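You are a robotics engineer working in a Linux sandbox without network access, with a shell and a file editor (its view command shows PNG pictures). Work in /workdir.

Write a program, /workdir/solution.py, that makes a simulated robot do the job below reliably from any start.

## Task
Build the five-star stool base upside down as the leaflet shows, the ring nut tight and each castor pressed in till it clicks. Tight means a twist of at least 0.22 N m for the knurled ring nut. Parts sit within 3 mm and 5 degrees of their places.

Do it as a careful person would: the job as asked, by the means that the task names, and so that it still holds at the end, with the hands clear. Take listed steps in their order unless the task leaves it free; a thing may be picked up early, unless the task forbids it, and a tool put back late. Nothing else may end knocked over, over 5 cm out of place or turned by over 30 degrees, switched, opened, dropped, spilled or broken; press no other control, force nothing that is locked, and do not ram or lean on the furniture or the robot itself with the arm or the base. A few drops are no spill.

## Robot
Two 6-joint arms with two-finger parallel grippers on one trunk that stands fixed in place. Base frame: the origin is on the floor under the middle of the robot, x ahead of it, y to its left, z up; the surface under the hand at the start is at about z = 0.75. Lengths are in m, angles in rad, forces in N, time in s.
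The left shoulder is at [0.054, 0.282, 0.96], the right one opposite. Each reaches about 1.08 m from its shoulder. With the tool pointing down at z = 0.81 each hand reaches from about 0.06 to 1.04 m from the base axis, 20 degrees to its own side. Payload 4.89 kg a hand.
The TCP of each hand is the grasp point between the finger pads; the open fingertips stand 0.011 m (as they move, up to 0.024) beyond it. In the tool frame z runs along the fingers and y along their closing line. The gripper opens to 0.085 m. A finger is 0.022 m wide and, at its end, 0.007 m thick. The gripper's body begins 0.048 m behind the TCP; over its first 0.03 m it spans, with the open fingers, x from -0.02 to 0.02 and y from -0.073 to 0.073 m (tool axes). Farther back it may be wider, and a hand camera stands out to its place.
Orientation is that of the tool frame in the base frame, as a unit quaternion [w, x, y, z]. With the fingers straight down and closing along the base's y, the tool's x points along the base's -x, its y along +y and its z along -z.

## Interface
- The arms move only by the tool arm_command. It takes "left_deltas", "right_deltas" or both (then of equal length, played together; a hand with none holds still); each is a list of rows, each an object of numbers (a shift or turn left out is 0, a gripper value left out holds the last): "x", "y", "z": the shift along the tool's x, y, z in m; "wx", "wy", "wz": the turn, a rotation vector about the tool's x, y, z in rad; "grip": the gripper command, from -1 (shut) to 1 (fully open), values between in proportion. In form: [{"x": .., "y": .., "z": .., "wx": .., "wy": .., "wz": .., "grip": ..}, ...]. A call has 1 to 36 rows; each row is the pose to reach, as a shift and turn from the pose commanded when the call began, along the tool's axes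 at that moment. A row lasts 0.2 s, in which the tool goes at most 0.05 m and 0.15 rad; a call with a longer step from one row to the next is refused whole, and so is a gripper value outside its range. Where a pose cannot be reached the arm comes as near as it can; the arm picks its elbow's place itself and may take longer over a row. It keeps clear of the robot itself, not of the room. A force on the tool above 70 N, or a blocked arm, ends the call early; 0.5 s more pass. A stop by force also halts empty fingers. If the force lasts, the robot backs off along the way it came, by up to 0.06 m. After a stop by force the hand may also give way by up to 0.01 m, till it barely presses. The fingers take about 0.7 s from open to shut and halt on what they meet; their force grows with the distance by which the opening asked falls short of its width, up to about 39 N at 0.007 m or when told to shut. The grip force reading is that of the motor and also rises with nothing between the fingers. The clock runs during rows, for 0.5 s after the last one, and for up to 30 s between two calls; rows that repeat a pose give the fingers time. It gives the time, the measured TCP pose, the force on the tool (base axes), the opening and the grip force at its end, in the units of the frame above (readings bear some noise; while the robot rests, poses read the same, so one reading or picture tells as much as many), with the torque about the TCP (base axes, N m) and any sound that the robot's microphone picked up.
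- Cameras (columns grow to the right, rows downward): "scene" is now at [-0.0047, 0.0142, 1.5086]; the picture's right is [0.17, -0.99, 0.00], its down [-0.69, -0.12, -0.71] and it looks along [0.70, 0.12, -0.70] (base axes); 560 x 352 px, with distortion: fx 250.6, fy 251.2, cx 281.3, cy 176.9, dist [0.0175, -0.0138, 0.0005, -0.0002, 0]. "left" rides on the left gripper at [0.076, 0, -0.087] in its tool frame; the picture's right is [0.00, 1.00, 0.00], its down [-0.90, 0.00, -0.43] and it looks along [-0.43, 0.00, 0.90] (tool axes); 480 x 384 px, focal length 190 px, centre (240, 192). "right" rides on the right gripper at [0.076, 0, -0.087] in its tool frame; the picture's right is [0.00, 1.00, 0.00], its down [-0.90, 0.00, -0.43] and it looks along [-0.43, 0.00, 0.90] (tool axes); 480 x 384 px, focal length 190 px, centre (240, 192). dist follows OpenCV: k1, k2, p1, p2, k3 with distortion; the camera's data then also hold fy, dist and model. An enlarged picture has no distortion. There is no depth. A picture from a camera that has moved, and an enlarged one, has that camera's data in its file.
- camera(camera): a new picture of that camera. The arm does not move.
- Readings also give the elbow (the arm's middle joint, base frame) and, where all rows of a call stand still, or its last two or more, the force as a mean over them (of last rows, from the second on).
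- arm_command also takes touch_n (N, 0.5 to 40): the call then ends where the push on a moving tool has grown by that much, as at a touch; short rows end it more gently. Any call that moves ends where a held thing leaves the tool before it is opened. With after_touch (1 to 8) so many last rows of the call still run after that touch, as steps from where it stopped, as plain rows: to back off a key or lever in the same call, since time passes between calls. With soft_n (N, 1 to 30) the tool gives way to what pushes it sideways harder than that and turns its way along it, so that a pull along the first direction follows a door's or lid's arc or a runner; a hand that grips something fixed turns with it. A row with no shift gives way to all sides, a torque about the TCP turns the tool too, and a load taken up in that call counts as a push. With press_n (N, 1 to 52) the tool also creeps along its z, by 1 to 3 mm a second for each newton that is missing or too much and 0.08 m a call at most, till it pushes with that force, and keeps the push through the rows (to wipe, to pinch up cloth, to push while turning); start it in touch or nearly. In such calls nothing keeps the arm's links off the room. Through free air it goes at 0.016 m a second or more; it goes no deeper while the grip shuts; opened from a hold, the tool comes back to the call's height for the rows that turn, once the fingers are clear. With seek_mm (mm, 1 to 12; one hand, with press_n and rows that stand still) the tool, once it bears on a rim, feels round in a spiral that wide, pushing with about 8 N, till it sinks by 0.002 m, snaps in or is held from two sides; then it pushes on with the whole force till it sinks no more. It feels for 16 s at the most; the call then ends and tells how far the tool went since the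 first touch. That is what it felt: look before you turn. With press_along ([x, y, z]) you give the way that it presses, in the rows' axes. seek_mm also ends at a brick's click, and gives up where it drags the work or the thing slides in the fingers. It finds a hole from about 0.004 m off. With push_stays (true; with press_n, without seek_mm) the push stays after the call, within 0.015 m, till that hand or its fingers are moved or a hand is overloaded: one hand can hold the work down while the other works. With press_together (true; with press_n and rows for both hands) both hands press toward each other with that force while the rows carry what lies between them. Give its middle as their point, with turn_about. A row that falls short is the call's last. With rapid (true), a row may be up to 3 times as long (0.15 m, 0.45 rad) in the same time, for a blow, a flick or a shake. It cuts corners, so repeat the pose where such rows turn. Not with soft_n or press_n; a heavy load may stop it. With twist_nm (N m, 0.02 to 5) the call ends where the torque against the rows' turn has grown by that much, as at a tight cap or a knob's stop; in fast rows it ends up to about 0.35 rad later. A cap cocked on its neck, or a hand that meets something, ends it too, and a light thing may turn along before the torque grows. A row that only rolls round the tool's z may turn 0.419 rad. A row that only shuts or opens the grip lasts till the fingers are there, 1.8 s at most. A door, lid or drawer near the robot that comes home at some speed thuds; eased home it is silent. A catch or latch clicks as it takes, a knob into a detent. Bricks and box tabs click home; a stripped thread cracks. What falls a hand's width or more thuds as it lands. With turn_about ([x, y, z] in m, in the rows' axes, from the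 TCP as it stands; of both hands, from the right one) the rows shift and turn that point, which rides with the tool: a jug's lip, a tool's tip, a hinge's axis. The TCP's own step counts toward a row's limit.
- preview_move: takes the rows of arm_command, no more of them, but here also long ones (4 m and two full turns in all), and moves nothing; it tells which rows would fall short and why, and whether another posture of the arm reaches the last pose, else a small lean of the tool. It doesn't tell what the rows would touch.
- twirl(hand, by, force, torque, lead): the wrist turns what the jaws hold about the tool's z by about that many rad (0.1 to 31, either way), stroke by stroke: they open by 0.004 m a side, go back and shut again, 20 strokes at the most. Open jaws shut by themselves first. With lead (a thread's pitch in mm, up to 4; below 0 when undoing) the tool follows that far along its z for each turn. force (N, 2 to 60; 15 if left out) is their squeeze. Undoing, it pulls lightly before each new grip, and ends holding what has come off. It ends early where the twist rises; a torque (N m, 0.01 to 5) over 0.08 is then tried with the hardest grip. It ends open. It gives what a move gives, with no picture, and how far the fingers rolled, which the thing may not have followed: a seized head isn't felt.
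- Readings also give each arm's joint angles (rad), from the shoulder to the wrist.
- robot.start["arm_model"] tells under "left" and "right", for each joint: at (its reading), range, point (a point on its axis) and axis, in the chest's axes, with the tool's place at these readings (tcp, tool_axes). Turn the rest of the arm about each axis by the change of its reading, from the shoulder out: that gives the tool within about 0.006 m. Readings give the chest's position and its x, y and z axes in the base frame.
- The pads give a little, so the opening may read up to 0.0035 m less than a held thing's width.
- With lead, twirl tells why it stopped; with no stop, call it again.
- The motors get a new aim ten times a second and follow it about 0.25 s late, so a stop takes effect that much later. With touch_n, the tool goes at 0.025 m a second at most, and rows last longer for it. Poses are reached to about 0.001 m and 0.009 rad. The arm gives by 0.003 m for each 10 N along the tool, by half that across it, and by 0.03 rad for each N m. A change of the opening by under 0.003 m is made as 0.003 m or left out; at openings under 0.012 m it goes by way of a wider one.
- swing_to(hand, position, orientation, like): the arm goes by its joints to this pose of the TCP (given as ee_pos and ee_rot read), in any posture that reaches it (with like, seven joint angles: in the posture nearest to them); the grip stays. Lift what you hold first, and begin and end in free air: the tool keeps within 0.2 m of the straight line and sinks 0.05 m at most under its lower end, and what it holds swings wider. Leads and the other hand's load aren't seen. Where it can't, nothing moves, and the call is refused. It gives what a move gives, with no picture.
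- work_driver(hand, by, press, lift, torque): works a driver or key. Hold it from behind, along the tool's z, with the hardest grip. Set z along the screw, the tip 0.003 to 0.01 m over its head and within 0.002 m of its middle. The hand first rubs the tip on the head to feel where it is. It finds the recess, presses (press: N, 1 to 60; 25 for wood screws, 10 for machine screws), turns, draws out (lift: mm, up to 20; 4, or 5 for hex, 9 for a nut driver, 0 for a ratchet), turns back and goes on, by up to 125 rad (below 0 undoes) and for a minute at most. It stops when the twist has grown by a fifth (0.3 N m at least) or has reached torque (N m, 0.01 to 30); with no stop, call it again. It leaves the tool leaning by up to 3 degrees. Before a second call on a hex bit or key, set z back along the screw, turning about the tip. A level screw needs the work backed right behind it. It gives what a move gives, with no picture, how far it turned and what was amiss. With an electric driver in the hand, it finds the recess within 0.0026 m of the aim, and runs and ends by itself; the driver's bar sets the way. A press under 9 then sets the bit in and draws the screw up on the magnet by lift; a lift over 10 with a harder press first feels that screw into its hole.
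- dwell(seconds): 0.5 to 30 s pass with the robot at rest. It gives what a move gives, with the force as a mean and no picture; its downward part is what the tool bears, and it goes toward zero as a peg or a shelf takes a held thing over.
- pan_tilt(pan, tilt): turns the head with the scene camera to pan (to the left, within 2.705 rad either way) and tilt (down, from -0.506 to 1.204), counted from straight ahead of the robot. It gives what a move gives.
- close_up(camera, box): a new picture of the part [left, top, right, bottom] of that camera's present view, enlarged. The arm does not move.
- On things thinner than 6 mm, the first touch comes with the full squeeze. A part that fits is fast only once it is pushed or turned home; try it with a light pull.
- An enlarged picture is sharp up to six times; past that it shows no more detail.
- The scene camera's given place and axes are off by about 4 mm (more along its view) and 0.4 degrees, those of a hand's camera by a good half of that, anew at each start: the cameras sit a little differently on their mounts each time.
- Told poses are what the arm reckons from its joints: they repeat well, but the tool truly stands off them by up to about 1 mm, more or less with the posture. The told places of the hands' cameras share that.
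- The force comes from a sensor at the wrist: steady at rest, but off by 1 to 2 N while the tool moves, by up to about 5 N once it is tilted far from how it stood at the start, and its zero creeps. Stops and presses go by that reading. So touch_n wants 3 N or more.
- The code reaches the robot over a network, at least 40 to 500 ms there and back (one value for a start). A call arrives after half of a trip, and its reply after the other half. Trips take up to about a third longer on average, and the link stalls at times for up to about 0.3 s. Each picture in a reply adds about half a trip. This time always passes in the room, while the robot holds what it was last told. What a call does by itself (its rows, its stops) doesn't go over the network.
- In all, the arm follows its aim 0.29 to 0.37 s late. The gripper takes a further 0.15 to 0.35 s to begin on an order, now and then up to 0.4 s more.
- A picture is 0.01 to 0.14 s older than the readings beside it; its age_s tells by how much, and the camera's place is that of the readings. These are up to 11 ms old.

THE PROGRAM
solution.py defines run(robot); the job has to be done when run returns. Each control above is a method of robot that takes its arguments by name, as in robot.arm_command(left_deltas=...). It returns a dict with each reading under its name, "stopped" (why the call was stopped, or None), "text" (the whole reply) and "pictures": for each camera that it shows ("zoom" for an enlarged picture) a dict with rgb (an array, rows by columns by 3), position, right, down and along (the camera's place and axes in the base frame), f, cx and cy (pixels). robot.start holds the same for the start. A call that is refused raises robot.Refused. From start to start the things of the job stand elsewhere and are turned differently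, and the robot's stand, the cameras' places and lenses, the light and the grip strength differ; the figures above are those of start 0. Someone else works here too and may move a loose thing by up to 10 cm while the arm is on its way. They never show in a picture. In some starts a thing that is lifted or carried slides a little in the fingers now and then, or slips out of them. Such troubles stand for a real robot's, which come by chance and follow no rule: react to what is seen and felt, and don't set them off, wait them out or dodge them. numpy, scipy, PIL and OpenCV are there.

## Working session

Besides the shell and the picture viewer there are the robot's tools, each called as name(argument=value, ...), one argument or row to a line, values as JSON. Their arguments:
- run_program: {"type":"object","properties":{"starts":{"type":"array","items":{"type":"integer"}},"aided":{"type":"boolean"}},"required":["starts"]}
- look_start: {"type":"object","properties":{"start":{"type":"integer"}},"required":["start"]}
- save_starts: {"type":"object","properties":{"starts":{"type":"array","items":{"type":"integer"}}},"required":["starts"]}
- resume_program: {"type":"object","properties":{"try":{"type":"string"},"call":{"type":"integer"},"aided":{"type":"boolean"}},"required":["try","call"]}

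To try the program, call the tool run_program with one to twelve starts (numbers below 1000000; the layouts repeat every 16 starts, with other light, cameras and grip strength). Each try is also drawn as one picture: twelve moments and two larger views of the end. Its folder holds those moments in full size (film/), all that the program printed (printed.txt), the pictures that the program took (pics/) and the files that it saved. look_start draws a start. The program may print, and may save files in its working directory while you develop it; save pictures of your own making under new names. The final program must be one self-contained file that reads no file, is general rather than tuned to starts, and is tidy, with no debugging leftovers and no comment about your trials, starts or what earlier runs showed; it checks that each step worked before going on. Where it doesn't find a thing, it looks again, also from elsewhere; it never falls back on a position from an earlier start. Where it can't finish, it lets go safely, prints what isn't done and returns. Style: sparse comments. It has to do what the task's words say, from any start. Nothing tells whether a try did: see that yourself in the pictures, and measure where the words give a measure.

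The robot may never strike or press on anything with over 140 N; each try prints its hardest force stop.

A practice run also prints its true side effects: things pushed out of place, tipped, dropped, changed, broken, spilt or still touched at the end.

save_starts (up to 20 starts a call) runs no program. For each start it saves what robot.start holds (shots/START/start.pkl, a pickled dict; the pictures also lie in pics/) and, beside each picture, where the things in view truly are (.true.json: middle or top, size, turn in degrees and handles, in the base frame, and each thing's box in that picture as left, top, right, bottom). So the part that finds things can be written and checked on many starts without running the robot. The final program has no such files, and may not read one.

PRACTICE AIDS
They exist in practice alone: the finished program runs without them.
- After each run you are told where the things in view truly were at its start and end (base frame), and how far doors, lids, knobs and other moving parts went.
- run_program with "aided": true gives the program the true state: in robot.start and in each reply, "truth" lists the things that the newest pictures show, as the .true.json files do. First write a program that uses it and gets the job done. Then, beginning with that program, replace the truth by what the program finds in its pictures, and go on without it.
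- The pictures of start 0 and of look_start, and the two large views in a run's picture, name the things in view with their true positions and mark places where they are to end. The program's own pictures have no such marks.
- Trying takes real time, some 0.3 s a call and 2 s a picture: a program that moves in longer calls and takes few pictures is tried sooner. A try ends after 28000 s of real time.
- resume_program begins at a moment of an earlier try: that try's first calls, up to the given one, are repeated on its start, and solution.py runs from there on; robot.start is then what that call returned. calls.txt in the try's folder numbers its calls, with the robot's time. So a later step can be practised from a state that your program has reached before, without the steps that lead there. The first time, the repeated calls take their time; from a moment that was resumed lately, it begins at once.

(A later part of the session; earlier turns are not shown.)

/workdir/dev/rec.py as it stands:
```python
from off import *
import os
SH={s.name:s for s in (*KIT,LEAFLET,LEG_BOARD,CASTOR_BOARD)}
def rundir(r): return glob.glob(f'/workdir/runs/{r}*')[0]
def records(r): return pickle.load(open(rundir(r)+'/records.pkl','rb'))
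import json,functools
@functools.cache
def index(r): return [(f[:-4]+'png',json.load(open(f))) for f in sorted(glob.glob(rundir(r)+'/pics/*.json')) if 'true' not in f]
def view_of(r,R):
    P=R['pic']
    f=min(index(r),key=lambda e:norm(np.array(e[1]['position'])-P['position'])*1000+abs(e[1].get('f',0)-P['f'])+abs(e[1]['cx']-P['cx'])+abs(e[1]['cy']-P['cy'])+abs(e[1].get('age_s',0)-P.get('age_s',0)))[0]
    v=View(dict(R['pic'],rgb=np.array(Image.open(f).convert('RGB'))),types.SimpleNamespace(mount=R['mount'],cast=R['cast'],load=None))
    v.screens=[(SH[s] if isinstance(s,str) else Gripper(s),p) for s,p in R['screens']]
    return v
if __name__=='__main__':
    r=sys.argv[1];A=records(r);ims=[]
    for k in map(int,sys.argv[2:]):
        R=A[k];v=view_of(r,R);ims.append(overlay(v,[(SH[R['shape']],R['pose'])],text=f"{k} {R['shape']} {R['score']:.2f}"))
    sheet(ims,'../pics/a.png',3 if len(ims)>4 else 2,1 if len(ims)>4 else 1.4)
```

```bash
cd /workdir && cat src/40_bench.py && cat src/50_arm.py
```

```text
# ---------------------------------------------------------------- what lies on the bench

Seat = namedtuple('Seat', 'parent place')


class Thing:
    def __init__(self, shape, pose):
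        self.shape, self.pose = shape, pose
        self.seat, self.home = None, False

    @property
    def middle(self):
        return apply(self.pose, self.shape.middle)

    @property
    def hull(self):
        return apply(self.pose, self.shape.hull)


class Bench:
    """The known things, and the search for those that are missing."""
    AREA = (480, 1160), (-600, 950)

    def __init__(self):
        self.things, self.mishaps = [], []

    def all(self, *shapes):
        return [thing for thing in self.things if thing.shape in shapes]

    def loose(self, *shapes):
        return [thing for thing in self.all(*shapes) if thing.seat is None]

    def seated(self, *shapes):
        return [thing for thing in self.all(*shapes) if thing.seat]

    def open_seats(self, shape):
        holder, places = SEATS[shape]
        return [Seat(parent, place) for parent in self.seated(holder) for place in places
                if not any(other.seat.parent is parent and other.seat.place is place for other in self.seated(shape))]

    def failures(self, thing):
        """The tool poses at which work on a thing at this place has failed."""
        return [tool for tool in self.mishaps if norm(tool[:3, 3] - thing.middle) < 22 + 0.2 * thing.shape.radius]

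    def insets(self, points):
        """How far the points are within the bench's front, right, back and left edges."""
        x, y, _ = np.moveaxis(points - self.all(CASTOR_BOARD)[0].middle, -1, 0)
        return x + 224, y + 393, 420 - x, 1000 - y

    def bare(self, view, known):
        """Where the view shows the bench's top, and none of the known things."""
        rows, columns = np.indices(view.rgb.shape[:2])
        inset = joined(*self.insets(view.ground(np.column_stack([columns.ravel(), rows.ravel()]), TABLE)))
        return (inset.reshape(rows.shape) > 14) & ~np.any([view.silhouette(thing.hull) for thing in known], axis=0)

    def floor(self, points):
        probes = points * (1, 1, 0) + Z * TABLE
        raised = [board.shape.distance(board.pose, probes) < 0 for board in self.all(LEG_BOARD, CASTOR_BOARD)]
        return TABLE + BOARD * np.any(raised, axis=0) + 0 * points[..., 2]

    def room(self, points, skip=(), radii=0.0):
        """The distance from each point to the nearest thing, reckoned up to 40 mm."""
        room = np.minimum(points[..., 2] - TABLE, 40 + radii)
        for thing in self.things:
            if thing not in skip:
                offsets = points - thing.middle
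                near = np.einsum('...i,...i', offsets, offsets) < (1.2 * thing.shape.radius + 40 + radii) ** 2
                if near.any():
                    room[near] = np.minimum(room[near], thing.shape.distance(thing.pose, points[near]))
        return room - radii

    def cells(self, shape, views, effort):
        """Patches of the bench where the colours allow the part, each with its best view."""
        grid = np.meshgrid(*(np.arange(*span, shape.grain) for span in self.AREA), 0.0)
        places = np.stack(grid, axis=-1).reshape(-1, 3)
        if shape is LEAFLET:
            places = places[self.insets(places)[0] > 420]
        places[:, 2] = self.floor(places) - shape.bottom(shape.rests[0] @ shift(-shape.middle))
        known = self.all(LEAFLET, *KIT) if effort < 2 else self.all(LEAFLET)
        choice = np.argmax([view.merit(places, shape) for view in views], axis=0)
        for k, view in enumerate(views):
            mine = places[(choice == k) & (view.inset(places) > 8)]
            if len(mine):
                bare = shape not in KIT or self.bare(view, known)
                mine = mine[(view.share(shape, mine, bare) > shape.cover * (0.7 if effort else 1))
                            & (view.share(shape, mine, bare, 5 * shape.radius) < 0.7)]
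                mine = mine[~view.screened(mine)] if shape in KIT else mine
            for other in self.all(LEAFLET if shape in KIT else LEG_BOARD):
                mine = mine[other.shape.distance(other.pose, mine) > 1.6 * shape.grain]
            labels = (mine[:, :2] // (16 * shape.grain)) @ (1000, 1)
            for label in np.unique(labels):
                yield view, mine[labels == label]

    def searches(self, shape, views, effort):
        """Views, each with (attitude, places) guesses. More effort takes in tumbled and half hidden parts."""
        rests = shape.tumbles if effort else shape.rests
        heights = [-shape.bottom(rest @ shift(-shape.middle)) + (0, 4, 25)[effort] for rest in rests]
        for view, places in self.cells(shape, views, effort):
            pixels, floor = view.project(places), self.floor(places)[:, None]
            levels = [view.ground(pixels, floor + height) for height in heights]
            yield view, [(yaw @ rest, raised) for rest, raised in zip(rests, levels) for yaw in shape.yaws]
        for berth in self.berths(shape) if shape in KIT else ():
            poses = [berth @ yaw for yaw in shape.yaws] if shape is CASTOR else [berth]
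            yield best_views(views, shape, berth)[0], [(attitude_of(pose), apply(pose, shape.middle) + disc(6, 2))
                                                       for pose in poses]

    def berths(self, shape):
        """The poses in which a seat or a holder can keep the part."""
        holders = [board.pose @ shift(x, y, 12) for board in self.all(CASTOR_BOARD) for x, y, *_ in HOLDERS]
        return [seat.parent.pose @ seat.place for seat in self.open_seats(shape)] + holders * (shape is CASTOR)

    def rested(self, shape, pose, eye):
        """The pose slid along the line of sight to where the part bears on something."""
        steps = np.arange(-70, 50)[:, None] * unit(apply(pose, shape.middle) - eye)
        free = self.room(apply(pose, shape.hull) + steps[:, None]).min(axis=1) > -1
        return shift(min(steps[:-1][free[:-1] & ~free[1:]], key=norm, default=0 * Z)) @ pose

    def grounded(self, shape, pose, eye):
        """The pose slid along the line of sight down to the bench or board, if it seems to hover just over it."""
        points, ray = apply(pose, shape.edges[:, :3]), apply(pose, shape.middle) - eye
        height = (points[:, 2] - self.floor(points)).min()
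        return shift(ray * height / -ray[2]) @ pose if 0 < height < 7 else pose

    def find(self, shape, count, views, effort=0):
        """Adds parts of that shape from the views until there are so many."""
        missing = count - len(self.all(shape))
        if missing < 1:
            return True
        rough = [match for view, guesses in self.searches(shape, views, effort)
                 for match in distinct(shape, propose(shape, view, guesses, 0.5 * shape.grain), 2)]
        reaches = shape.grain * np.array([1.3, 1, 0.8, 0.6, 0.5, 0.4, 0.3, 0.2])
        fine = []
        for pose, *_ in sorted(rough, key=lambda match: -match.score)[:12 + 8 * missing]:
            seen = best_views(views, shape, pose)
            pose = self.rested(shape, pose, seen[0].eye) if effort else pose
            pose, score, _ = fit(shape, pose, seen, NEAR if shape in KIT else LEVEL, reaches)
            thing = Thing(shape, pose)
            if score > 0.35 and seen[0].share(shape, thing.middle[None]) > 0.6 * shape.cover:
                fine.append((score - 0.05 * len(self.failures(thing)), thing, seen[0]))
        looks = missing + 5
        for score, thing, view in sorted(fine, key=lambda entry: -entry[0]):
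            if looks and len(self.all(shape)) < count and self.vacant(thing):
                looks -= 1
                log('  cand', effort, shape.name, thing.middle.round(), round(tilt_of(thing.pose) / DEG), round(score, 2))  # DEV
                thing.pose, score, _ = self.refine(thing, view)
                if score > (0.6 if shape is SLEEVE or shape not in KIT else 0.7 - 0.04 * effort) and self.vacant(thing):
                    self.things.append(thing)
        return count - len(self.all(shape)) < missing and self.find(shape, count, views, effort)

    def refine(self, thing, view):
        """A closer match of a new find; that of a part is from an enlarged picture."""
        shape = thing.shape
        if shape not in KIT:
            pose, score, _ = best_of(fit(shape, shift(step) @ thing.pose, [view], LEVEL) for step in disc(9, 6))
            ray = pose[:3, 3] - view.eye
            return Match(shift(ray * (TABLE - pose[2, 3]) / ray[2]) @ pose, score)
        view = view.hand.look(around(thing.middle, shape.radius + 20))
        match = self.match(thing, view, NEAR)
        if shape is CASTOR and match.score < 0.7:
            attitudes = [yaw @ tumble for tumble in shape.tumbles for yaw in shape.yaws]
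            match = best_of([match, track(shape, [view], attitudes, thing.middle + disc(15, 2.4), NEAR, 8)])
        # A sleeve is so plain that print or a bevel can pass for one.
        mirage = shape is SLEEVE and match.weight < 45 and view.contrast(SLEEVE, match.pose) < 0.33
        return Match(match.pose) if mirage or match.weight < shape.radius else match

    def match(self, thing, view, spread):
        view.screens[1:] = [(other.shape, other.pose) for other in self.all(*KIT) if other is not thing]
        shape = thing.shape
        if thing is view.hand.load:
            match = pivoted(shape, thing.pose, view.hand.pose, [view])
        else:
            steps = disc(5 if spread is STEADY else 0, 1.6)
            match = best_of(fit(shape, shift(step) @ thing.pose, [view], spread) for step in steps)
            match = settle(shape, match, [view], spread)
            match = flattened(shape, match, [view]) if spread in (FREE, NEAR) else match
            if shape is SLEEVE and not thing.seat:
                match = match._replace(pose=self.grounded(shape, match.pose, view.eye))
        note(thing, view, match)  # DEV
        return match

    def vacant(self, thing):
        """Whether the part keeps out of all others."""
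        spacing = min(0.8 * thing.shape.radius, 24)
        return all(np.mean(other.shape.distance(other.pose, thing.hull) < -1) < 0.2
                   and (other.shape is not thing.shape or norm(other.middle - thing.middle) > spacing)
                   for other in self.all(*KIT) if other is not thing)

    def follow_star(self, view):
        """Moves what is built so far to where the view shows it."""
        star, core = self.seated(*KIT), self.seated(PLATE) or self.seated(HUB)
        shape, middle = core[0].shape, core[0].middle
        match = best_of(track(shape, [view], shape.yaws, middle + spot + disc(45, 3), FLAT, 2)
                        for spot in disc(125, 60))
        if match.score < 0.5:
            return False

        def fitness(angle):
            move = shift(apply(match.pose, shape.middle)[:2] - middle[:2], 0) @ about(middle, Z * angle)
            return sum(rank(part.shape, view, attitude_of(move @ part.pose), apply(move, [part.middle]), 3)[0]
                       for part in star), move

        move = max(map(fitness, np.arange(-36, 36) * DEG), key=lambda entry: entry[0])[1]
        log('  star', match.score, apply(move, middle) - middle, rotvec(move)[2] / DEG)  # DEV
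        for part in star:
            part.pose = move @ part.pose
        return True

    def displace(self, thing, pose):
        """Gives a thing a new pose; what sits in it goes along."""
        for other in self.seated(*KIT):
            if other.seat.parent is thing:
                self.displace(other, pose @ inv(thing.pose) @ other.pose)
        thing.pose = pose


# ---------------------------------------------------------------- arms

DOWN = np.diag([-1.0, 1, -1, 1])
OPEN = 85.2
FOCUS = np.array([15, 0, 125.0])
Posture = namedtuple('Posture', 'slack roll links')


class Setback(Exception):
    """A step did not work, and may be tried again."""


def fingertip(gap):
    """How far the fingertips stand beyond the TCP."""
    return np.sqrt(57.15 ** 2 - (gap / 2 - 5.9) ** 2) - 32.85


class Gripper(Shape):
    middle, radius = np.array([0, 0, -25.0]), 90.0
    BODY = [(0, 0, -120, 44), (0, 0, -175, 48), (-42, 0, -103, 24), (82, 0, -101, 23), (52, 0, -110, 18)]

    def __init__(self, gap):
        self.side, self.tip = gap / 2, fingertip(gap)
        finger = [(x, out, back, 0) for x in (-11, -4, 4, 11) for out, back in
                  [(0, 0), (7, 0), (14, 7), (5, 12), (14, 18), (5, 26), (14, 32)]]
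        finger += [(x, out, back, 7) for x in (-10, 10) for out, back in [(12, 48), (26, 57), (28, 80)]]
        balls = [(x, s * (self.side + out), self.tip - back, r) for x, out, back, r in finger for s in (-1, 1)]
        self.balls = np.array(balls + [(0, y, -70, 24) for y in (-25, 25)] + self.BODY)

    def solid(self, x, y, z):
        out, back = np.abs(y) - self.side, self.tip - z
        return joined(common(np.abs(x) - 11.5, slab(out, 0, 15), slab(back, 0, 50)),
                      common(np.abs(x) - 19, out - 36, 36 - back, self.side * (34 - back) / 60 - out),
                      common(np.abs(x) - 30, np.abs(y) - 45, z + 48))


class Hand:
    def __init__(self, robot, name, side):
        self.robot, self.name, self.side = robot, name, side
        self.base = np.array([60, 420 * side, 960])
        self.mount, self.cast = np.eye(4), None
        self.calibrated = self.parked = False
        self.load = self.hold = self.source = None
        self.read(robot.start)
        self.lens = robot.start['pictures'][name]
        self.camera = inv(self.pose) @ camera_pose(self.lens)

    def read(self, reply):
        w, x, y, z = reply[self.name + '_ee_rot']
        self.pose = frame(*Rotation.from_quat([x, y, z, w]).as_matrix().T,
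                          1000 * np.array(reply[self.name + '_ee_pos']))
        self.gap = 1000 * reply[self.name + '_finger_gap']
        self.force = np.array(reply[self.name + '_contact_force'])
        self.torque = np.array(reply[self.name + '_wrist_torque'])
        self.stopped = reply.get('stopped')
        self.clicked = any(sound in str(reply.get('heard')) for sound in ('snap', 'click'))
        if self.load:
            self.load.pose = self.pose @ self.hold

    def wrist(self, origins, axes):
        """The wrist's middle, the axis of the arm's pitch joints, and that of its fifth joint."""
        wrist = origins - 242 * axes - self.base
        bearing = (np.arctan2(wrist[:, 1], wrist[:, 0])
                   + self.side * np.arcsin(np.minimum(134 / norm(wrist[:, :2], axis=1), 1)))
        pitch = np.column_stack([-np.sin(bearing), np.cos(bearing), 0 * bearing])
        return wrist, pitch, unit(np.cross(axes, pitch))

    def posture(self, poses):
        """For a stack of poses: the reach to spare, the last joint's angle, and points of the links."""
        x, z = poses[:, :3, 0], poses[:, :3, 2]
        wrist, pitch, fifth = self.wrist(poses[:, :3, 3], z)
        crook = wrist - 100 * fifth
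        end = crook + 134 * self.side * pitch
        span = norm(end, axis=1, keepdims=True)
        elbow = end / 2 + np.cross(end / span, pitch) * np.sqrt(np.maximum(408.5 ** 2 - span ** 2 / 4, 0))
        links = [wrist, crook, (crook + end) / 2, end, (3 * end + elbow) / 4, (end + elbow) / 2]
        roll = np.arctan2((np.cross(z, fifth) * x).sum(axis=1), -(fifth * x).sum(axis=1))
        return Posture(817 - span[:, 0], roll, np.stack(links, axis=1) + self.base)

    def route(self, goal):
        """Close-set poses from here to the goal, within the last joint's range."""
        ends = np.array([self.pose, goal])
        rolls = self.posture(ends).roll
        way, swing = norm(goal[:3, 3] - self.pose[:3, 3]), norm(goal[:3, 2] - self.pose[:3, 2])
        rows = int(max(way / 44, np.hypot(1.25 * swing, np.ptp(rolls)) / 0.125)) + 1
        origins, z, roll = (np.linspace(a, b, 3 * rows + 1)
                            for a, b in (ends[:, :3, 3], ends[:, :3, 2], rolls[:, None]))
        z = unit(z)
        fifth = self.wrist(origins, z)[2]
        x = np.cross(z, fifth) * np.sin(roll) - fifth * np.cos(roll)
        return np.array([frame(*columns) for columns in zip(x, np.cross(z, x), z, origins)])

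    def move(self, *poses, gap=None, pace=48.0, swing=0.145, **options):
        """Goes through the poses, by at most pace and swing a row. Tells whether it got there unstopped."""
        path = [self.pose]
        for pose in poses:
            start = path[-1]
            way, spin = pose[:3, 3] - start[:3, 3], rotvec(inv(start) @ pose)
            count = int(max(norm(way) / pace, norm(spin) / swing)) + 1
            path += [shift(way * k / count) @ start @ turn(spin * k / count) for k in range(1, count + 1)]
        for first in range(0, len(path) - 1, 36):
            steps = inv(path[first]) @ path[first + 1:first + 37]
            rows = [dict(zip(('x', 'y', 'z', 'wx', 'wy', 'wz'), np.r_[step[:3, 3] / 1000, rotvec(step)].tolist()))
                    for step in steps]
            if gap is not None:
                rows[0]['grip'] = float(np.clip(2 * gap / OPEN - 1, -1, 1))
            self.read(self.robot.arm_command(**{self.name + '_deltas': rows}, **options))
            if self.load and 'left the tool' in str(self.stopped):
                name, self.load = self.load.shape.name, None
                raise Setback(f'a {name} slipped out of the fingers')
            if self.stopped:
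                return False
        return True

    def grip(self, gap):
        self.move(self.pose, gap=gap)

    def at(self, pose):
        return norm(pose[:3, 3] - self.pose[:3, 3]) < 3

    def align(self, pose):
        for _ in range(3):
            if not self.move(pose):
                return False
            if np.all(np.abs(pose[:3, 3] - self.pose[:3, 3]) < (0.6, 0.6, 1.5)):
                break
        return self.at(pose)

    def lower_sight(self, height):
        """Corrects the camera's mount along the line of sight, so that things show that much lower."""
        ray = apply(inv(self.camera), FOCUS)
        self.mount = shift(ray * -height / ((self.pose @ self.camera)[2, :3] @ ray)) @ self.mount

    def look(self, points=None):
        """A picture of the camera's whole field, or enlarged to these points."""
        if points is None:
            picture = self.robot.camera(camera=self.name)['pictures'][self.name]
        else:
            size = np.array(np.shape(self.lens['rgb'])[1::-1])
            local = apply(inv(self.pose @ self.camera @ self.mount), points)
            pixels = np.clip(local[:, :2] / np.maximum(local[:, 2:], 1) * self.lens['f'] + size / 2, 0, size)
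            half = size / 2 * max((np.ptp(pixels, axis=0) / size).max(), 0.17)
            centre = np.clip((pixels.min(axis=0) + pixels.max(axis=0)) / 2, half, size - half)
            box = np.clip([centre - half, centre + half], 0, size).ravel().tolist()
            picture = self.robot.close_up(camera=self.name, box=box)['pictures']['zoom']
        view = View(picture, self)
        view.screens = [(Gripper(self.gap), self.pose)]
        return view
```

```bash
cd /workdir && cat dev/cp.py dev/dry.py dev/yaws.py | head -170; ls keep/* | head -60
```

```text
from rec import *
import sol
def job_at(r,call):
    d=rundir(r);s=int(d.split('start')[-1])
    k=max(c for c in (int(f.split('cp')[-1][:-4]) for f in glob.glob(d+'/cp*.pkl')) if c<=call)
    state=pickle.load(open(f'{d}/cp{k}.pkl','rb'))
    job=Job(types.SimpleNamespace(start=pickle.load(open(f'/workdir/shots/{s%16}/start.pkl','rb'))));T=job.bench.things
    for n,p,s,extra in state['things']: T.append(Thing(SH[n],p));vars(T[-1]).update(extra)
    for t,(n,p,s,_) in zip(T,state['things']): t.seat=s and Seat(None if s[0] is None else T[s[0]],next((p for p in SEATS[t.shape][1] if np.allclose(p,s[1])),s[1]))
    for h,s,q in zip(job.hands,state['hands'],state['poses']):
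        h.mount,h.cast,h.calibrated,h.camera=s[:4];h.pose,h.parked=q
    job.planner.site=state['site']
    return job
def pic_view(r,n,hand):
    f=glob.glob(rundir(r)+f'/pics/{n:03d}_*.png')[0];J=json.load(open(f[:-3]+'json'))
    v=View(dict(J,rgb=np.array(Image.open(f).convert('RGB'))),hand)
    v.screens=[(Gripper(OPEN),v.told@inv(hand.camera))]
    return v
def wides(r): return [(int(f.split('/')[-1][:3]),f.split('_')[-1][:-4]) for f,J in index(r) if 'zoom' not in f and '/000' not in f]
from off import *
import sol, multiprocessing as mp
SH={s.name:s for s in (*KIT,LEAFLET,LEG_BOARD,CASTOR_BOARD)}
class Dry(Job):
    def survey(self,c): pass
    def check_star(self): pass
    def let_go(self): pass
    def tighten(self,t):
        t.home=True; l=sol.log; sol.log=lambda *a:self.out.append("F "+" ".join(str(np.round(x,1)) for x in a[1:]))
        hub=self.bench.seated(HUB)[0]; p=hub.pose
        for a in (0,-10,-30,-50): self.bench.displace(hub,p@turn(Z*a*DEG)); self.planner.fork(self.right)
        self.bench.displace(hub,p); sol.log=l
    def regrip(self,t):
        t.pose=trailing(t,t.pose); t.home=True; self.left.parked,self.right.parked=False,True
    def carry(self,things):
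        t0=time.process_time()
        p=require(self.planner.plan(things),f'no way {things[0].shape.name} '+' '.join(f'{t.middle.round()}/{tilt_of(t.pose)/DEG:.0f}' for t in things));t=p.thing
        tl=tilt_of(t.pose)/DEG
        if not p.seat and t.shape is not HUB or p.cost>5.5 or VERB: self.out.append(f"{t.shape.name[:4]}{t.middle[:2].round()}/{tl:.0f} {p.hand.name[0]} c{p.cost:.1f} {180-tilt_of(t.pose@p.grip.pose)/DEG:.0f}>{180-tilt_of(p.goal@p.grip.pose)/DEG:.0f} {'seat' if p.seat else 'SPOT'}{p.goal[:2,3].round()}/{tilt_of(p.goal)/DEG:.0f} {time.process_time()-t0:.0f}s")
        t.pose=p.goal
        for h in self.hands: h.parked=h is not p.hand
        if p.seat: t.seat=p.seat;t.home=t.shape not in(NUT,CASTOR)
        elif t.shape is HUB: t.seat,t.home=Seat(None,p.goal),True
def one(s):
    job=Dry(types.SimpleNamespace(start=pickle.load(open(f'/workdir/shots/{s%16}/start.pkl','rb')),Refused=KeyError));job.out=[]
    sol.log=lambda *a:job.out.append('!!'+str(a[1])) if a[0]=='SETBACK' else None
    sol.print=lambda *a:None
    job.bench.things=[Thing(SH[n],p) for n,p in pickle.load(open(f'found/{s}_0.pkl','rb'))]
    job.left.calibrated=True
    job.build()
    return f'{s} lacking {[job.lacking(k) for k in KIT]}\n   '+'\n   '.join(job.out[:14])
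VERB=False
if __name__=='__main__':
    for o in mp.Pool(2).imap(one,[int(a) for a in sys.argv[1:]] or range(16,32)): print(o,flush=True)
import pickle,sys,numpy as np,re
d='/workdir/runs/'+sys.argv[1]
T=pickle.load(open(d+'/truth.pkl','rb'))
marks=[(int(l[1:].split()[0]),l.split('] ',1)[1][:34].strip()) for l in open(d+'/log.txt') if re.search(r'\] (carry|SETBACK|.*twist|.*snap|.*straight)',l)]
w=lambda a:(a+36)%72-36
last=None;state={};hub=None
for call,tr in T:
    while marks and marks[0][0]<call:
        m=marks.pop(0)
        if len(sys.argv)>2 or 'SETBACK' in m[1] or 'nut' in m[1] or 'plate' in m[1]: print('     ',*m)
    for t in tr:
        if t['name']=='slotted hub': hub=t
    if not hub: continue
    for t in tr:
        if t['name']=='aluminium leg' and t['centre'][2]<0.7695 and np.linalg.norm(np.subtract(t['centre'],hub['centre']))<0.13:
            state[round(t['yaw']/72)%5]=t['yaw']
    now=(hub['yaw'],[state[k] for k in sorted(state)])
    if now!=last and state: print(call,'hub',hub['centre'][:2],now[0],'legs',now[1],'rel',[w(a-now[0]+18) for a in now[1]])
    last=now
keep/049_start116:
calls.txt
film
film.png
log.txt
pics
printed.txt
solution.py
truth.pkl

keep/050_start121:
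calls.txt
cp112.pkl
cp129.pkl
cp145.pkl
cp163.pkl
cp184.pkl
cp203.pkl
cp219.pkl
cp235.pkl
cp301.pkl
cp317.pkl
cp334.pkl
cp350.pkl
cp367.pkl
cp383.pkl
cp408.pkl
cp423.pkl
cp438.pkl
cp453.pkl
cp464.pkl
cp509.pkl
cp522.pkl
cp537.pkl
cp555.pkl
cp567.pkl
film
film.png
log.txt
pics
printed.txt
records.pkl
solution.py
truth.pkl

keep/050_start124:
calls.txt
cp114.pkl
cp130.pkl
cp146.pkl
cp163.pkl
cp180.pkl
cp196.pkl
cp212.pkl
cp280.pkl
cp296.pkl
cp312.pkl
cp328.pkl
cp347.pkl
cp363.pkl
```

```bash
cd /workdir && python3 dev/yaws.py 050_start127 all | cut -c1-170 | tail -42; grep -n -E "carry|SETBACK|star|heft" runs/050_start127/log.txt | cut -c1-200 | tail -50
```

```text
      275 twist [ 0.8 -2.4  0.2] 0.03 [274
      276 twist [-0.1 -1.3  1.8] 0.19 [273
      277 twist [3.3 1.  0.3] 0.5 [272.77]
      278 twist [ 5.4 -0.3  0.5] 0.38 [272
      279 twist [3.7 0.5 1.5] 0.64 [271.07
      280 twist [ 0.8 -1.2  2.5] 0.43 [269
      281 twist [4.1 0.4 1.1] 0.72 [269.03
289 hub [0.732, 0.227] -129.0 legs [-1.0, 71.0, 143.0, -145.0, -72.0] rel [2.0, 2.0, 2.0, 2.0, 3.0]
      291 carry sleeve left cost 0.7 [866.
      307 carry sleeve left cost 0.65 [ 621.
      323 carry sleeve left cost 1.2 [595.08
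      339 carry sleeve left cost 1.81 [907.6
      355 carry sleeve left cost 4.66 [645.5
      367 carry sleeve left cost 0.64 [663.8
      383 carry castor left cost 4.7 [723.71
      407 EXTRA arm_command {'heard': 'sn
      411 carry castor left cost 5.13 [ 867.
      438 EXTRA arm_command {'heard': 'sn
      445 carry castor right cost 4.91 [ 753
      470 EXTRA arm_command {'heard': 'sn
      477 carry castor right cost 5.75 [ 559
495 hub [0.733, 0.227] -128.0 legs [-1.0, 71.0, 143.0, -146.0, -73.0] rel [1.0, 1.0, 1.0, 0.0, 1.0]
      501 EXTRA arm_command {'heard': 'sn
      508 carry castor right cost 7.27 [ 991
523 hub [0.693, 0.335] -143.0 legs [-20.0, 52.0, 130.0, -158.0, -92.0] rel [-3.0, -3.0, 3.0, 3.0, -3.0]
      537 carry castor left cost 0.65 [685.4
      548 SETBACK a castor is stuck
552 hub [0.69, 0.332] -144.0 legs [-20.0, 53.0, 128.0, -160.0, -91.0] rel [-2.0, -1.0, 2.0, 2.0, -1.0]
      576 carry castor left cost 11.47 [661.
      588 carry castor left cost 4.63 [904.1
      612 EXTRA arm_command {'heard': 'sn
618 hub [0.691, 0.332] -144.0 legs [-19.0, 53.0, 128.0, -160.0, -91.0] rel [-1.0, -1.0, 2.0, 2.0, -1.0]
      629 straight -0.82 [-0.85 -1.65 17.5
635 hub [0.691, 0.332] -144.0 legs [-19.0, 53.0, 128.0, -160.0, -90.0] rel [-1.0, -1.0, 2.0, 2.0, 0.0]
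      638 straight 2.66 [-1.5   1.24 17.57
644 hub [0.691, 0.332] -144.0 legs [-19.0, 53.0, 126.0, -160.0, -90.0] rel [-1.0, -1.0, 0.0, 2.0, 0.0]
      647 straight -0.52 [ 0.35  1.03 17.0
652 hub [0.691, 0.332] -144.0 legs [-19.0, 54.0, 126.0, -160.0, -90.0] rel [-1.0, 0.0, 0.0, 2.0, 0.0]
      655 straight 1.95 [-2.41 -0.54 17.74
661 hub [0.691, 0.332] -144.0 legs [-19.0, 54.0, 126.0, -162.0, -90.0] rel [-1.0, 0.0, 0.0, 0.0, 0.0]
      664 straight -1.47 [ 0.45 -0.71 17.3
671 hub [0.691, 0.332] -144.0 legs [-18.0, 54.0, 126.0, -162.0, -90.0] rel [0.0, 0.0, 0.0, 0.0, 0.0]
87:[93 t163 c63] carry leg left cost 0.63 [831.4  575.34 786.07] to seat [724.45 229.67 750.  ] tilts 0.0 0.0
89:[97 t170 c63]   heft leg 5 2.7
101:[109 t186 c65] carry leg left cost 0.7 [719.27 575.1  786.01] to seat [724.95 229.22 749.17] tilts 0.0 0.0
103:[113 t194 c65]   heft leg 5 2.5
115:[127 t212 c67] carry leg left cost 0.82 [775.44 575.07 785.83] to seat [725.97 228.92 749.01] tilts 0.0 0.0
117:[131 t219 c67]   heft leg 5 2.1
129:[146 t241 c70] carry leg left cost 0.97 [663.17 575.05 786.24] to seat [726.19 229.71 748.86] tilts 0.77 0.0
131:[150 t249 c70]   heft leg 5 2.0
146:[169 t285 c73] carry leg left cost 1.27 [688.88 567.44 786.15] to seat [726.34 230.76 748.88] tilts 0.0 0.0
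148:[173 t292 c73]   heft leg 5 3.1
161:[187 t316 c75] carry retaining plate left cost 1.38 [922.09 619.93 767.95] to seat [725.4  230.13 784.81] tilts 0.0 0.0
163:[191 t323 c75]   heft retaining plate 5 2.4
176:[205 t341 c77] carry ring nut left cost 1.71 [958.46 450.95 762.54] to seat [725.69 230.12 800.95] tilts 3.45 10.0
178:[209 t349 c77]   heft ring nut 5 0.0
201:[262 t467 c81]   star 0.76 [-0.26  0.12  0.  ] -1.0
224:[289 t519 c83]   star 0.76 [1.03 0.82 0.  ] 0.0
231:[291 t524 c84] carry sleeve left cost 0.7 [866.    67.49 763.  ] to seat [794.18 412.59 762.66] tilts 0.0 0.0
233:[295 t532 c84]   heft sleeve 5 -0.3
246:[307 t548 c87] carry sleeve left cost 0.65 [ 621.14 -122.34  772.41] to seat [575.81 346.36 762.69] tilts 0.0 0.0
248:[311 t555 c87]   heft sleeve 5 0.6
261:[323 t571 c89] carry sleeve left cost 1.2 [595.08 -32.48 771.96] to seat [924.01 225.2  762.69] tilts 0.0 0.0
263:[327 t578 c89]   heft sleeve 5 0.7
276:[339 t593 c91] carry sleeve left cost 1.81 [907.69  12.78 763.77] to seat [571.36 118.95 762.5 ] tilts 10.0 10.0
278:[343 t600 c91]   heft sleeve 5 0.1
291:[355 t618 c94] carry sleeve left cost 4.66 [645.5   24.78 760.45] to spot [664.45 389.67 749.7 ] tilts 30.13 50.0
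293:[359 t625 c94]   heft sleeve 5 0.7
297:[367 t638 c95] carry sleeve left cost 0.64 [663.85 389.17 763.54] to seat [787.34  44.45 762.87] tilts 0.0 0.0
299:[371 t645 c95]   heft sleeve 5 0.5
312:[383 t660 c97] carry castor left cost 4.7 [723.71 -86.99 781.5 ] to seat [792.8  413.83 766.93] tilts 52.0 38.0
314:[387 t668 c97]   heft castor 5 0.8
334:[411 t714 c102] carry castor left cost 5.13 [ 867.38 -126.31  781.06] to seat [574.01 347.63 766.77] tilts 42.0 48.0
336:[415 t721 c102]   heft castor 5 1.2
355:[445 t792 c106] carry castor right cost 4.91 [ 753.19 -208.54  781.56] to seat [785.96  43.37 766.84] tilts 42.0 48.0
357:[449 t800 c106]   heft castor 5 1.2
375:[477 t869 c110] carry castor right cost 5.75 [ 559.9  -190.79  778.64] to seat [569.23 118.71 766.9 ] tilts 53.18 48.0
377:[481 t877 c110]   heft castor 5 1.8
394:[508 t944 c119] carry castor right cost 7.27 [ 991.14 -123.79  772.59] to spot [694.22 122.07 774.5 ] tilts 15.0 15.0
396:[512 t955 c119]   heft castor 5 1.5
423:[537 t1029 c155] carry castor left cost 0.65 [685.45 127.22 824.79] to seat [923.45 225.32 766.61] tilts 0.0 0.0
425:[541 t1037 c155]   heft castor 5 12.4 HEAVY
426:[543 t1041 c155]   heft castor 2 11.0 HEAVY
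427:[545 t1046 c155]   heft castor 1 11.0 HEAVY
428:[548 t1051 c155] SETBACK a castor is stuck
429:[552 t1058 c156]   star 0.7 [-41.64 105.72   0.  ] -17.0
450:[576 t1114 c192] carry castor left cost 11.47 [661.43  51.37 770.68] to spot [934.22 162.07 774.5 ] tilts 47.66 42.0
452:[580 t1125 c192]   heft castor 5 1.5
456:[588 t1140 c194] carry castor left cost 4.63 [904.13 111.84 772.34] to seat [871.02 271.32 766.62] tilts 42.0 48.0
458:[592 t1148 c194]   heft castor 5 1.6
477:[618 t1191 c197]   star 0.75 [0.52 0.17 0.  ] 0.0
510:[671 t1278 c200]   star 0.76 [-0.26  0.12  0.  ] 0.0
```

```bash
cd /workdir && sed -n 392,450p runs/050_start127/log.txt | grep -v cand | cut -c1-220; sed -n 505,526p runs/050_start127/calls.txt | cut -c1-260; ls runs/050_start127/pics | tail -70 | head -40
```

```text
[501 t921 c113]   press 20 [ 0.88 -1.66  3.93] [-3.8  1.8 18.8]
[508 t944 c117]   see#173 castor 0.75 moved [-0.11  0.26  0.35] [-0.    0.   -0.06] at [ 930.9  -125.3   772.59] tilt 90.0
[508 t944 c119] carry castor right cost 7.27 [ 991.14 -123.79  772.59] to spot [694.22 122.07 774.5 ] tilts 15.0 15.0
[511 t953 c119]   grip 54.3 54.3 [0.  0.8 3.7]
[512 t955 c119]   heft castor 5 1.5
[513 t956 c119]    EXTRA arm_command {'right hand out of reach, approached as far as the arm can': 'row 3 (row 3: joint 3 at its end (1 is at the shoulder); short by 0.01 m and 0.0 rad)'}
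[514 t956 c120]   see#174 castor 0.68 moved [ 0.47 -0.13  0.41] [ 0.05  0.24 -0.32] at [ 930.32 -125.62  888.8 ] tilt 90.19
[514 t956 c120]   lay 0 [  0.25  -0.04 120.8 ]
[516 t962 c121]    STOP arm_command stopped in row 1 (right hand): TOUCH
[523 t984 c122]   see#175 castor 0.32 moved [  0.03 -12.98   6.08] [-139.55   39.54   12.75] at [662.35   7.84 745.36] tilt 55.32
[526 t990 c124]   see#176 castor 0.51 moved [-4.46 -3.1  12.13] [-44.19  -2.62  -5.63] at [711.53 136.78 740.29] tilt 22.25
[527 t990 c127]   see#177 castor 0.48 moved [-0.6  -2.34  3.3 ] [ 12.65 -91.28 141.5 ] at [693.58 138.67 730.18] tilt 9.84
[528 t990 c128]   see#178 castor 0.39 moved [ 0.   -0.12  0.05] [ 0.32 -0.24 -0.57] at [667.1  131.14 752.95] tilt 71.86
[529 t990 c131]   see#179 castor 0.45 moved [-3.01 -8.58  2.25] [59.66  3.32 -9.46] at [693.8  139.57 729.39] tilt 9.24
[530 t990 c133]   see#180 castor 0.5 moved [-8.97  2.85 -1.06] [5.2  1.93 2.22] at [616.55  55.66 807.36] tilt 108.82
[531 t990 c135]   see#181 castor 0.49 moved [-0.51  0.82 -1.24] [  99.72   -6.69 -145.61] at [675.85  53.8  726.67] tilt 5.98
[532 t990 c150]   see#182 castor 0.49 moved [-4.97  1.78 -0.07] [-105.87  -75.15  124.34] at [806.07 352.56 741.05] tilt 48.78
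[533 t990 c152]   see#183 castor 0.51 moved [-0.84  0.    0.2 ] [-103.46  -76.64  125.23] at [802.8  353.45 741.59] tilt 48.93
[534 t990 c153]   see#184 castor 0.43 moved [ 2.31 -1.   -0.04] [-3.1  -9.73 -7.91] at [752.33 307.33 782.87] tilt 39.45
[535 t990 c155]   see#185 castor 0.89 moved [-7.11 -1.5  14.76] [-1.28  0.43  0.57] at [686.5  143.03 767.07] tilt 0.0
[537 t1029 c155]   see#186 castor 0.79 moved [-0.62  0.18 -0.37] [0.   0.   0.09] at [685.85 143.21 766.69] tilt 0.0
[537 t1029 c155] carry castor left cost 0.65 [685.45 127.22 824.79] to seat [923.45 225.32 766.61] tilts 0.0 0.0
[540 t1035 c155]   grip 49.1 49 [ 1.2 -0.1  0.9]
[541 t1037 c155]   heft castor 5 12.4 HEAVY
[543 t1041 c155]   heft castor 2 11.0 HEAVY
[545 t1046 c155]   heft castor 1 11.0 HEAVY
[548 t1051 c155] SETBACK a castor is stuck
[552 t1058 c156]   star 0.7 [-41.64 105.72   0.  ] -17.0
[552 t1058 c156]   see#187 leg 0.74 moved [ 0.36 -1.67  0.04] [ 0.   -0.   -0.62] at [688.13 336.2  749.07] tilt 0.0
[552 t1058 c157]   see#188 leg 0.8 moved [1.85 1.68 0.01] [ 0.   -0.   -1.79] at [689.41 334.9  749.18] tilt 0.0
[552 t1058 c157]   see#189 leg 0.78 moved [-0.7  -1.33  0.01] [-0.   -0.   -1.45] at [689.42 336.11 748.94] tilt 0.0
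[552 t1058 c157]   see#190 leg 0.81 moved [ 3.63 -4.    0.01] [-0.   -0.    1.75] at [688.07 336.03 748.87] tilt 0.0
[552 t1058 c157]   see#191 leg 0.8 moved [-2.3  -4.49  0.01] [0.   0.   1.96] at [689.42 336.6  748.98] tilt 0.0
[566 t1069 c161]   see#192 castor 0.49 moved [0.5  1.73 0.04] [  -4.36 -112.06  140.23] at [662.78  60.05 729.14] tilt 6.28
[567 t1069 c163]   see#193 castor 0.67 moved [-0.47  3.6  -8.69] [167.09 -27.55  58.44] at [679.83  44.98 834.13] tilt 146.56
[568 t1069 c179]   see#194 castor 0.56 moved [-0.23  3.68  0.02] [-2.13 -0.   -1.42] at [974.16 558.15 828.73] tilt 136.05
[569 t1069 c180]   see#195 castor 0.65 moved [-0.46  8.7  -0.04] [-6.34 -0.42 -3.72] at [974.46 534.28 830.92] tilt 144.03
[570 t1069 c182]   see#196 castor 0.39 moved [-2.2   5.02  0.51] [-27.95 -46.85  -6.05] at [676.34  38.24 735.3 ] tilt 4.88
[571 t1069 c183]   see#197 castor 0.36 moved [ 1.09  0.41 -0.34] [-0.07 -2.83  0.6 ] at [720.43  38.82 755.46] tilt 63.4
[572 t1069 c185]   see#198 castor 0.71 moved [ 1.68 -4.42  3.03] [-10.25  -4.71   1.63] at [679.77  45.81 832.61] tilt 146.46
[576 t1114 c189]   see#199 castor 0.76 moved [ 0.17  2.43 -4.66] [-0.73  0.93  0.18] at [680.88  49.03 827.67] tilt 145.64
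[576 t1114 c192] carry castor left cost 11.47 [661.43  51.37 770.68] to spot [934.22 162.07 774.5 ] tilts 47.66 42.0
505 935.8 s arm_command
506 939.5 s arm_command
507 944.1 s arm_command
508 944.2 s close_up
509 948.4 s arm_command
510 951.0 s arm_command
511 953.0 s arm_command
512 954.7 s arm_command
513 956.0 s arm_command
514 956.1 s close_up
515 960.9 s arm_command
516 962.1 s arm_command
517 963.5 s arm_command
518 964.6 s arm_command
519 969.5 s arm_command
520 973.1 s arm_command
521 976.8 s arm_command
522 983.7 s arm_command
523 983.8 s close_up
524 990.4 s arm_command
525 990.4 s close_up
526 991.8 s close_up
617_zoom.json
617_zoom.png
618_zoom.json
618_zoom.png
619_zoom.json
619_zoom.png
620_zoom.json
620_zoom.png
621_zoom.json
621_zoom.png
622_zoom.json
622_zoom.png
623_zoom.json
623_zoom.png
625_zoom.json
625_zoom.png
626_zoom.json
626_zoom.png
627_zoom.json
627_zoom.png
631_zoom.json
631_zoom.png
637_zoom.json
637_zoom.png
643_zoom.json
643_zoom.png
650_zoom.json
650_zoom.png
652_zoom.json
652_zoom.png
659_zoom.json
659_zoom.png
674_zoom.json
674_zoom.png
675_zoom.json
675_zoom.png
676_zoom.json
676_zoom.png
677_zoom.json
677_zoom.png
```

```bash
cd /workdir && grep -H "out of reach" runs/0[345]*/log.txt | cut -c1-260 | head -40; echo; grep -h -o "EXTRA arm_command {'[a-z ,]*'" runs/0[345]*/log.txt | sort | uniq -c; cat dev/hooks.py | head -90
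```

```text
runs/050_start127/log.txt:[513 t956 c119]    EXTRA arm_command {'right hand out of reach, approached as far as the arm can': 'row 3 (row 3: joint 3 at its end (1 is at the shoulder); short by 0.01 m and 0.0 rad)'}

    369 EXTRA arm_command {'heard'
      1 EXTRA arm_command {'right hand out of reach, approached as far as the arm can'

# DEV HOOKS
import pickle, time, base64
np.set_printoptions(precision=2, suppress=True, linewidth=200)
RECORDS, CALLS, LOG = [], [0], open('log.txt', 'w')
SHAPES = {s.name: s for s in (*KIT, LEAFLET, LEG_BOARD, CASTOR_BOARD)}
CLOCK, TRUTH = [0], []
def log(*a):
    print(f'[{CALLS[0]} t{CLOCK[0]:.0f} c{time.process_time():.0f}]', *[round(float(x), 2) if isinstance(x, (float, np.floating)) else x for x in a], file=LOG, flush=True)
def note(thing, view, match):
    if match.pose is None: return log('  see', thing.shape.name, 'nothing')
    d = apply(match.pose, thing.shape.middle) - thing.middle
    log('  see#%d' % len(RECORDS), thing.shape.name, round(match.score, 2), 'moved', d, rotvec(match.pose @ inv(thing.pose)) / DEG, 'at', match.pose[:3, 3], 'tilt', tilt_of(match.pose) / DEG)
    RECORDS.append(dict(call=view.call, shape=thing.shape.name, before=thing.pose, pose=match.pose, score=match.score, mount=view.hand.mount, cast=view.hand.cast,
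                        pic=view.meta, screens=[(getattr(s, 'name', None) or 2 * s.side, p) for s, p in view.screens]))
    pickle.dump(RECORDS, open('records.pkl', 'wb'))
_vi = View.__init__
def _view_init(self, picture, hand):
    _vi(self, picture, hand); self.call = CALLS[0]; self.meta = {k: v for k, v in picture.items() if k != 'rgb'}
View.__init__ = _view_init
class Spy:
    def __init__(s, r): s._r = r; s.start = r.start; s.Refused = r.Refused
    def __getattr__(s, n):
        def f(**k):
            CALLS[0] += 1
            out = getattr(s._r, n)(**k)
            CLOCK[0] = out.get('clock', CLOCK[0])
            if out.get('stopped'): log('   STOP', n, out['stopped'].replace('the force on the tool changed by as much as was asked', 'TOUCH').split('; the commanded pose now')[0][:400])
            extra = {k: v for k, v in out.items() if k not in s._r.start and k not in ('stopped', 'text', 'pictures', 'truth', 'taken') and not any(w in k for w in ('mean force', 'joints allow', 'of its own', 'stopped in row', '_ee_', 'contact_force', 'wrist_torque', 'finger_gap', 'grasp_force', 'joint angles', 'elbow', 'chest', 'head pan', 'clock'))}
            if extra: log('   EXTRA', n, str(extra)[:400])
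            if 'truth' in out and n in ('camera', 'close_up'):
                TRUTH.append((CALLS[0], out['truth'])); pickle.dump(TRUTH, open('truth.pkl', 'wb'))
            return out
        return f
def checkpoint(job, name=''):
    T = job.bench.things
    state = dict(things=[(t.shape.name, t.pose, t.seat and (t.seat.parent and T.index(t.seat.parent), t.seat.place), {k: v for k, v in vars(t).items() if k not in ('shape', 'pose', 'seat')}) for t in T],
                 hands=[(h.mount, h.cast, h.calibrated, h.camera, {k: v for k, v in h.lens.items() if k != 'rgb'}) for h in job.hands], site=job.planner.site, poses=[(h.pose, h.parked) for h in job.hands], call=CALLS[0])
    pickle.dump(state, open('cp%d.pkl' % CALLS[0], 'wb'))
def restore(robot, blob):
    state = pickle.loads(base64.b64decode(blob)); CALLS[0] = state['call']; log('RESUMED', CALLS[0])
    robot.start = dict(robot.start, pictures={n: dict(h[4], rgb=np.zeros((384, 480, 3))) for n, h in zip(('left', 'right'), state['hands'])})
    job = Job(robot); T = job.bench.things
    for n, p, s, extra in state['things']: T.append(Thing(SHAPES[n], p)); vars(T[-1]).update(extra)
    for t, (n, p, s, _) in zip(T, state['things']): t.seat = s and Seat(None if s[0] is None else T[s[0]], s[1])
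    for h, s in zip(job.hands, state['hands']):
        h.mount, h.cast, h.calibrated, h.camera = s[:4]
    return job
```

```bash
cd /workdir && grep -n -E "carry castor|SETBACK|STOP.*left the" runs/050_start124/log.txt | cut -c1-220; ls runs/050_start124/cp*; cat dev/rec.py dev/off.py | head -60; cat src/10_geom.py
```

```text
296:[365 t704 c73] carry castor right cost 0.55 [ 819.36 -214.34  818.38] to seat [773.83 -55.86 767.57] tilts 2.31 0.0
315:[386 t743 c77] carry castor right cost 4.72 [ 746.72 -198.29  781.91] to seat [557.86  18.2  767.22] tilts 42.0 48.0
334:[417 t826 c81] carry castor right cost 5.73 [ 930.57 -239.56  781.95] to seat [911.53 126.75 766.86] tilts 42.0 48.0
337:[422 t839 c81]    STOP arm_command stopped in row 17 (right hand): the held thing left the tool; the commanded pose is now the measured one
338:[422 t839 c81] SETBACK a castor slipped out of the fingers
364:[455 t921 c117] carry castor right cost 4.01 [ 757.16 -323.25  782.09] to spot [712.6  306.11 774.5 ] tilts 15.0 15.0
370:[468 t956 c120] carry castor right cost 4.77 [655.85 290.08 773.06] to seat [911.19 126.92 766.87] tilts 42.0 48.0
390:[497 t1029 c129] SETBACK no way to take a castor
400:[517 t1068 c134] carry castor right cost 5.55 [ 559.34 -315.85  779.33] to seat [561.64 245.19 767.24] tilts 48.64 48.0
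421:[547 t1136 c144] SETBACK no way to take a castor
432:[568 t1178 c156] SETBACK no way to take a castor
443:[589 t1218 c168] SETBACK no way to take a castor
452:[609 t1255 c177] SETBACK no way to take a castor
461:[629 t1290 c185] SETBACK no way to take a castor
470:[649 t1326 c193] SETBACK no way to take a castor
479:[669 t1361 c201] SETBACK no way to take a castor
488:[689 t1399 c210] SETBACK no way to take a castor
runs/050_start124/cp114.pkl
runs/050_start124/cp130.pkl
runs/050_start124/cp146.pkl
runs/050_start124/cp163.pkl
runs/050_start124/cp180.pkl
runs/050_start124/cp196.pkl
runs/050_start124/cp212.pkl
runs/050_start124/cp280.pkl
runs/050_start124/cp296.pkl
runs/050_start124/cp312.pkl
runs/050_start124/cp328.pkl
runs/050_start124/cp347.pkl
runs/050_start124/cp363.pkl
runs/050_start124/cp384.pkl
runs/050_start124/cp399.pkl
runs/050_start124/cp412.pkl
runs/050_start124/cp466.pkl
runs/050_start124/cp481.pkl
runs/050_start124/cp494.pkl
runs/050_start124/cp530.pkl
runs/050_start124/cp544.pkl
runs/050_start124/cp83.pkl
runs/050_start124/cp95.pkl
from off import *
import os
SH={s.name:s for s in (*KIT,LEAFLET,LEG_BOARD,CASTOR_BOARD)}
def rundir(r): return glob.glob(f'/workdir/runs/{r}*')[0]
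def records(r): return pickle.load(open(rundir(r)+'/records.pkl','rb'))
import json,functools
@functools.cache
def index(r): return [(f[:-4]+'png',json.load(open(f))) for f in sorted(glob.glob(rundir(r)+'/pics/*.json')) if 'true' not in f]
def view_of(r,R):
    P=R['pic']
    f=min(index(r),key=lambda e:norm(np.array(e[1]['position'])-P['position'])*1000+abs(e[1].get('f',0)-P['f'])+abs(e[1]['cx']-P['cx'])+abs(e[1]['cy']-P['cy'])+abs(e[1].get('age_s',0)-P.get('age_s',0)))[0]
    v=View(dict(R['pic'],rgb=np.array(Image.open(f).convert('RGB'))),types.SimpleNamespace(mount=R['mount'],cast=R['cast'],load=None))
    v.screens=[(SH[s] if isinstance(s,str) else Gripper(s),p) for s,p in R['screens']]
    return v
if __name__=='__main__':
    r=sys.argv[1];A=records(r);ims=[]
    for k in map(int,sys.argv[2:]):
        R=A[k];v=view_of(r,R);ims.append(overlay(v,[(SH[R['shape']],R['pose'])],text=f"{k} {R['shape']} {R['score']:.2f}"))
    sheet(ims,'../pics/a.png',3 if len(ims)>4 else 2,1 if len(ims)>4 else 1.4)
import glob,pickle,time,sys,types
src=''.join(open(f).read() for f in sorted(glob.glob('/workdir/src/[0-8]*.py')))
open("/workdir/dev/sol.py","w").write(src+"\nlog=print\ndef note(*a):pass\ndef checkpoint(*a):pass\n")
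from sol import *
from sheet import *
np.set_printoptions(precision=2,suppress=True,linewidth=200)
def load(run):
    S=pickle.load(open(glob.glob(f'/workdir/runs/{run}/shots.pkl')[0],'rb'))
    H={h:types.SimpleNamespace(mount=np.eye(4),name=h) for h in('left','right')}
    V=[View(s,H[s['hand']]) for s in S]
    for v,s in zip(V,S):v.name=s['name']
    return V
def overlay(v,items,g=.8,text=''):
    im=gam(v.rgb.astype(np.uint8),g).copy()
    for shape,pose in items:
        e=v.visible(shape,pose)
        if not len(e):continue
        p,u,n=v.trace(pose,e);f=v.edges_near(u,n,max(1.3,.55*v.scale(p[0])))[1]
        for a,b in zip(u,f): cv2.circle(im,tuple((a*16).astype(int)),11,(0,255,0) if b else (255,0,255),-1,cv2.LINE_AA,4)
    cv2.putText(im,text,(4,16),0,.5,(255,255,0),1)
    return im
def classes(v):
    im=np.zeros(v.rgb.shape,np.uint8)
    for k,c in dict(green=(0,120,0),wood=(200,160,80),red=(255,0,0),orange=(255,128,0),blue=(0,0,255),dark=(0,0,0),light=(255,255,255)).items(): im[v.colours[k]]=c
    im[v.colours['dark']&v.colours['light']]=128
    return im
"""Builds the five-star stool base: hub, legs, plate, ring nut, sleeves, castors.

Parts are found and measured by fitting edge models to the hand cameras' pictures.
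Lengths are in mm, angles in rad, and poses are 4 x 4 matrices in the base frame.
"""
from collections import namedtuple
from functools import cached_property, reduce
from itertools import cycle, product

import cv2
import numpy as np
from numpy.linalg import inv, norm
from scipy.spatial.distance import cdist
from scipy.spatial.transform import Rotation

X, Y, Z = np.eye(3)
DEG = np.pi / 180
TABLE = 750.0
BOARD = 9.0


# ---------------------------------------------------------------- geometry

def shift(*offset):
    pose = np.eye(4)
    pose[:3, 3] = np.hstack(offset)
    return pose


def turn(vector):
    pose = np.eye(4)
    pose[:3, :3] = cv2.Rodrigues(np.array(vector, float))[0]
    return pose


def frame(x, y, z, origin):
    pose = np.eye(4)
    pose[:3] = np.column_stack([x, y, z, origin])
    return pose


def apply(pose, points):
    """Points carried by one pose or by each of a stack of poses."""
    moved = np.asarray(points) @ np.swapaxes(pose[..., :3, :3], -1, -2)
    return moved + (pose[..., None, :3, 3] if np.ndim(points) > 1 else pose[..., :3, 3])


def about(point, vector):
    return shift(point) @ turn(vector) @ shift(-np.asarray(point))


def rotvec(pose):
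    return Rotation.from_matrix(pose[:3, :3]).as_rotvec()


def unit(v):
    return v / (norm(v, axis=-1, keepdims=True) + 1e-12)


def bend(a, b):
    """The shortest turn from one direction to another."""
    return unit(np.cross(a, b)) * np.arccos(np.clip(a @ b, -1, 1))


def attitude_of(pose):
    return shift(-pose[:3, 3]) @ pose


def level(angle):
    return np.array([np.cos(angle), np.sin(angle), 0])


def tilt_of(pose):
    return np.arccos(np.clip(pose[..., 2, 2], -1, 1))


def spins(step, span=360):
    return [turn(Z * a * DEG) for a in np.arange(0, span, step)]


def leans(*angles):
    return [np.eye(4)] + [turn(level(a * DEG) * b * DEG) for b in angles for a in range(0, 360, 45)]


def around(point, radius):
    return point + radius * unit(np.array(list(product((-1.0, 0, 1), repeat=3))))


def disc(radius, step):
    side = np.arange(-(radius // step), radius // step + 1) * step
    x, y = np.meshgrid(side, side)
    return np.dstack([x, y, 0.0 * x])[np.hypot(x, y) <= radius]
```

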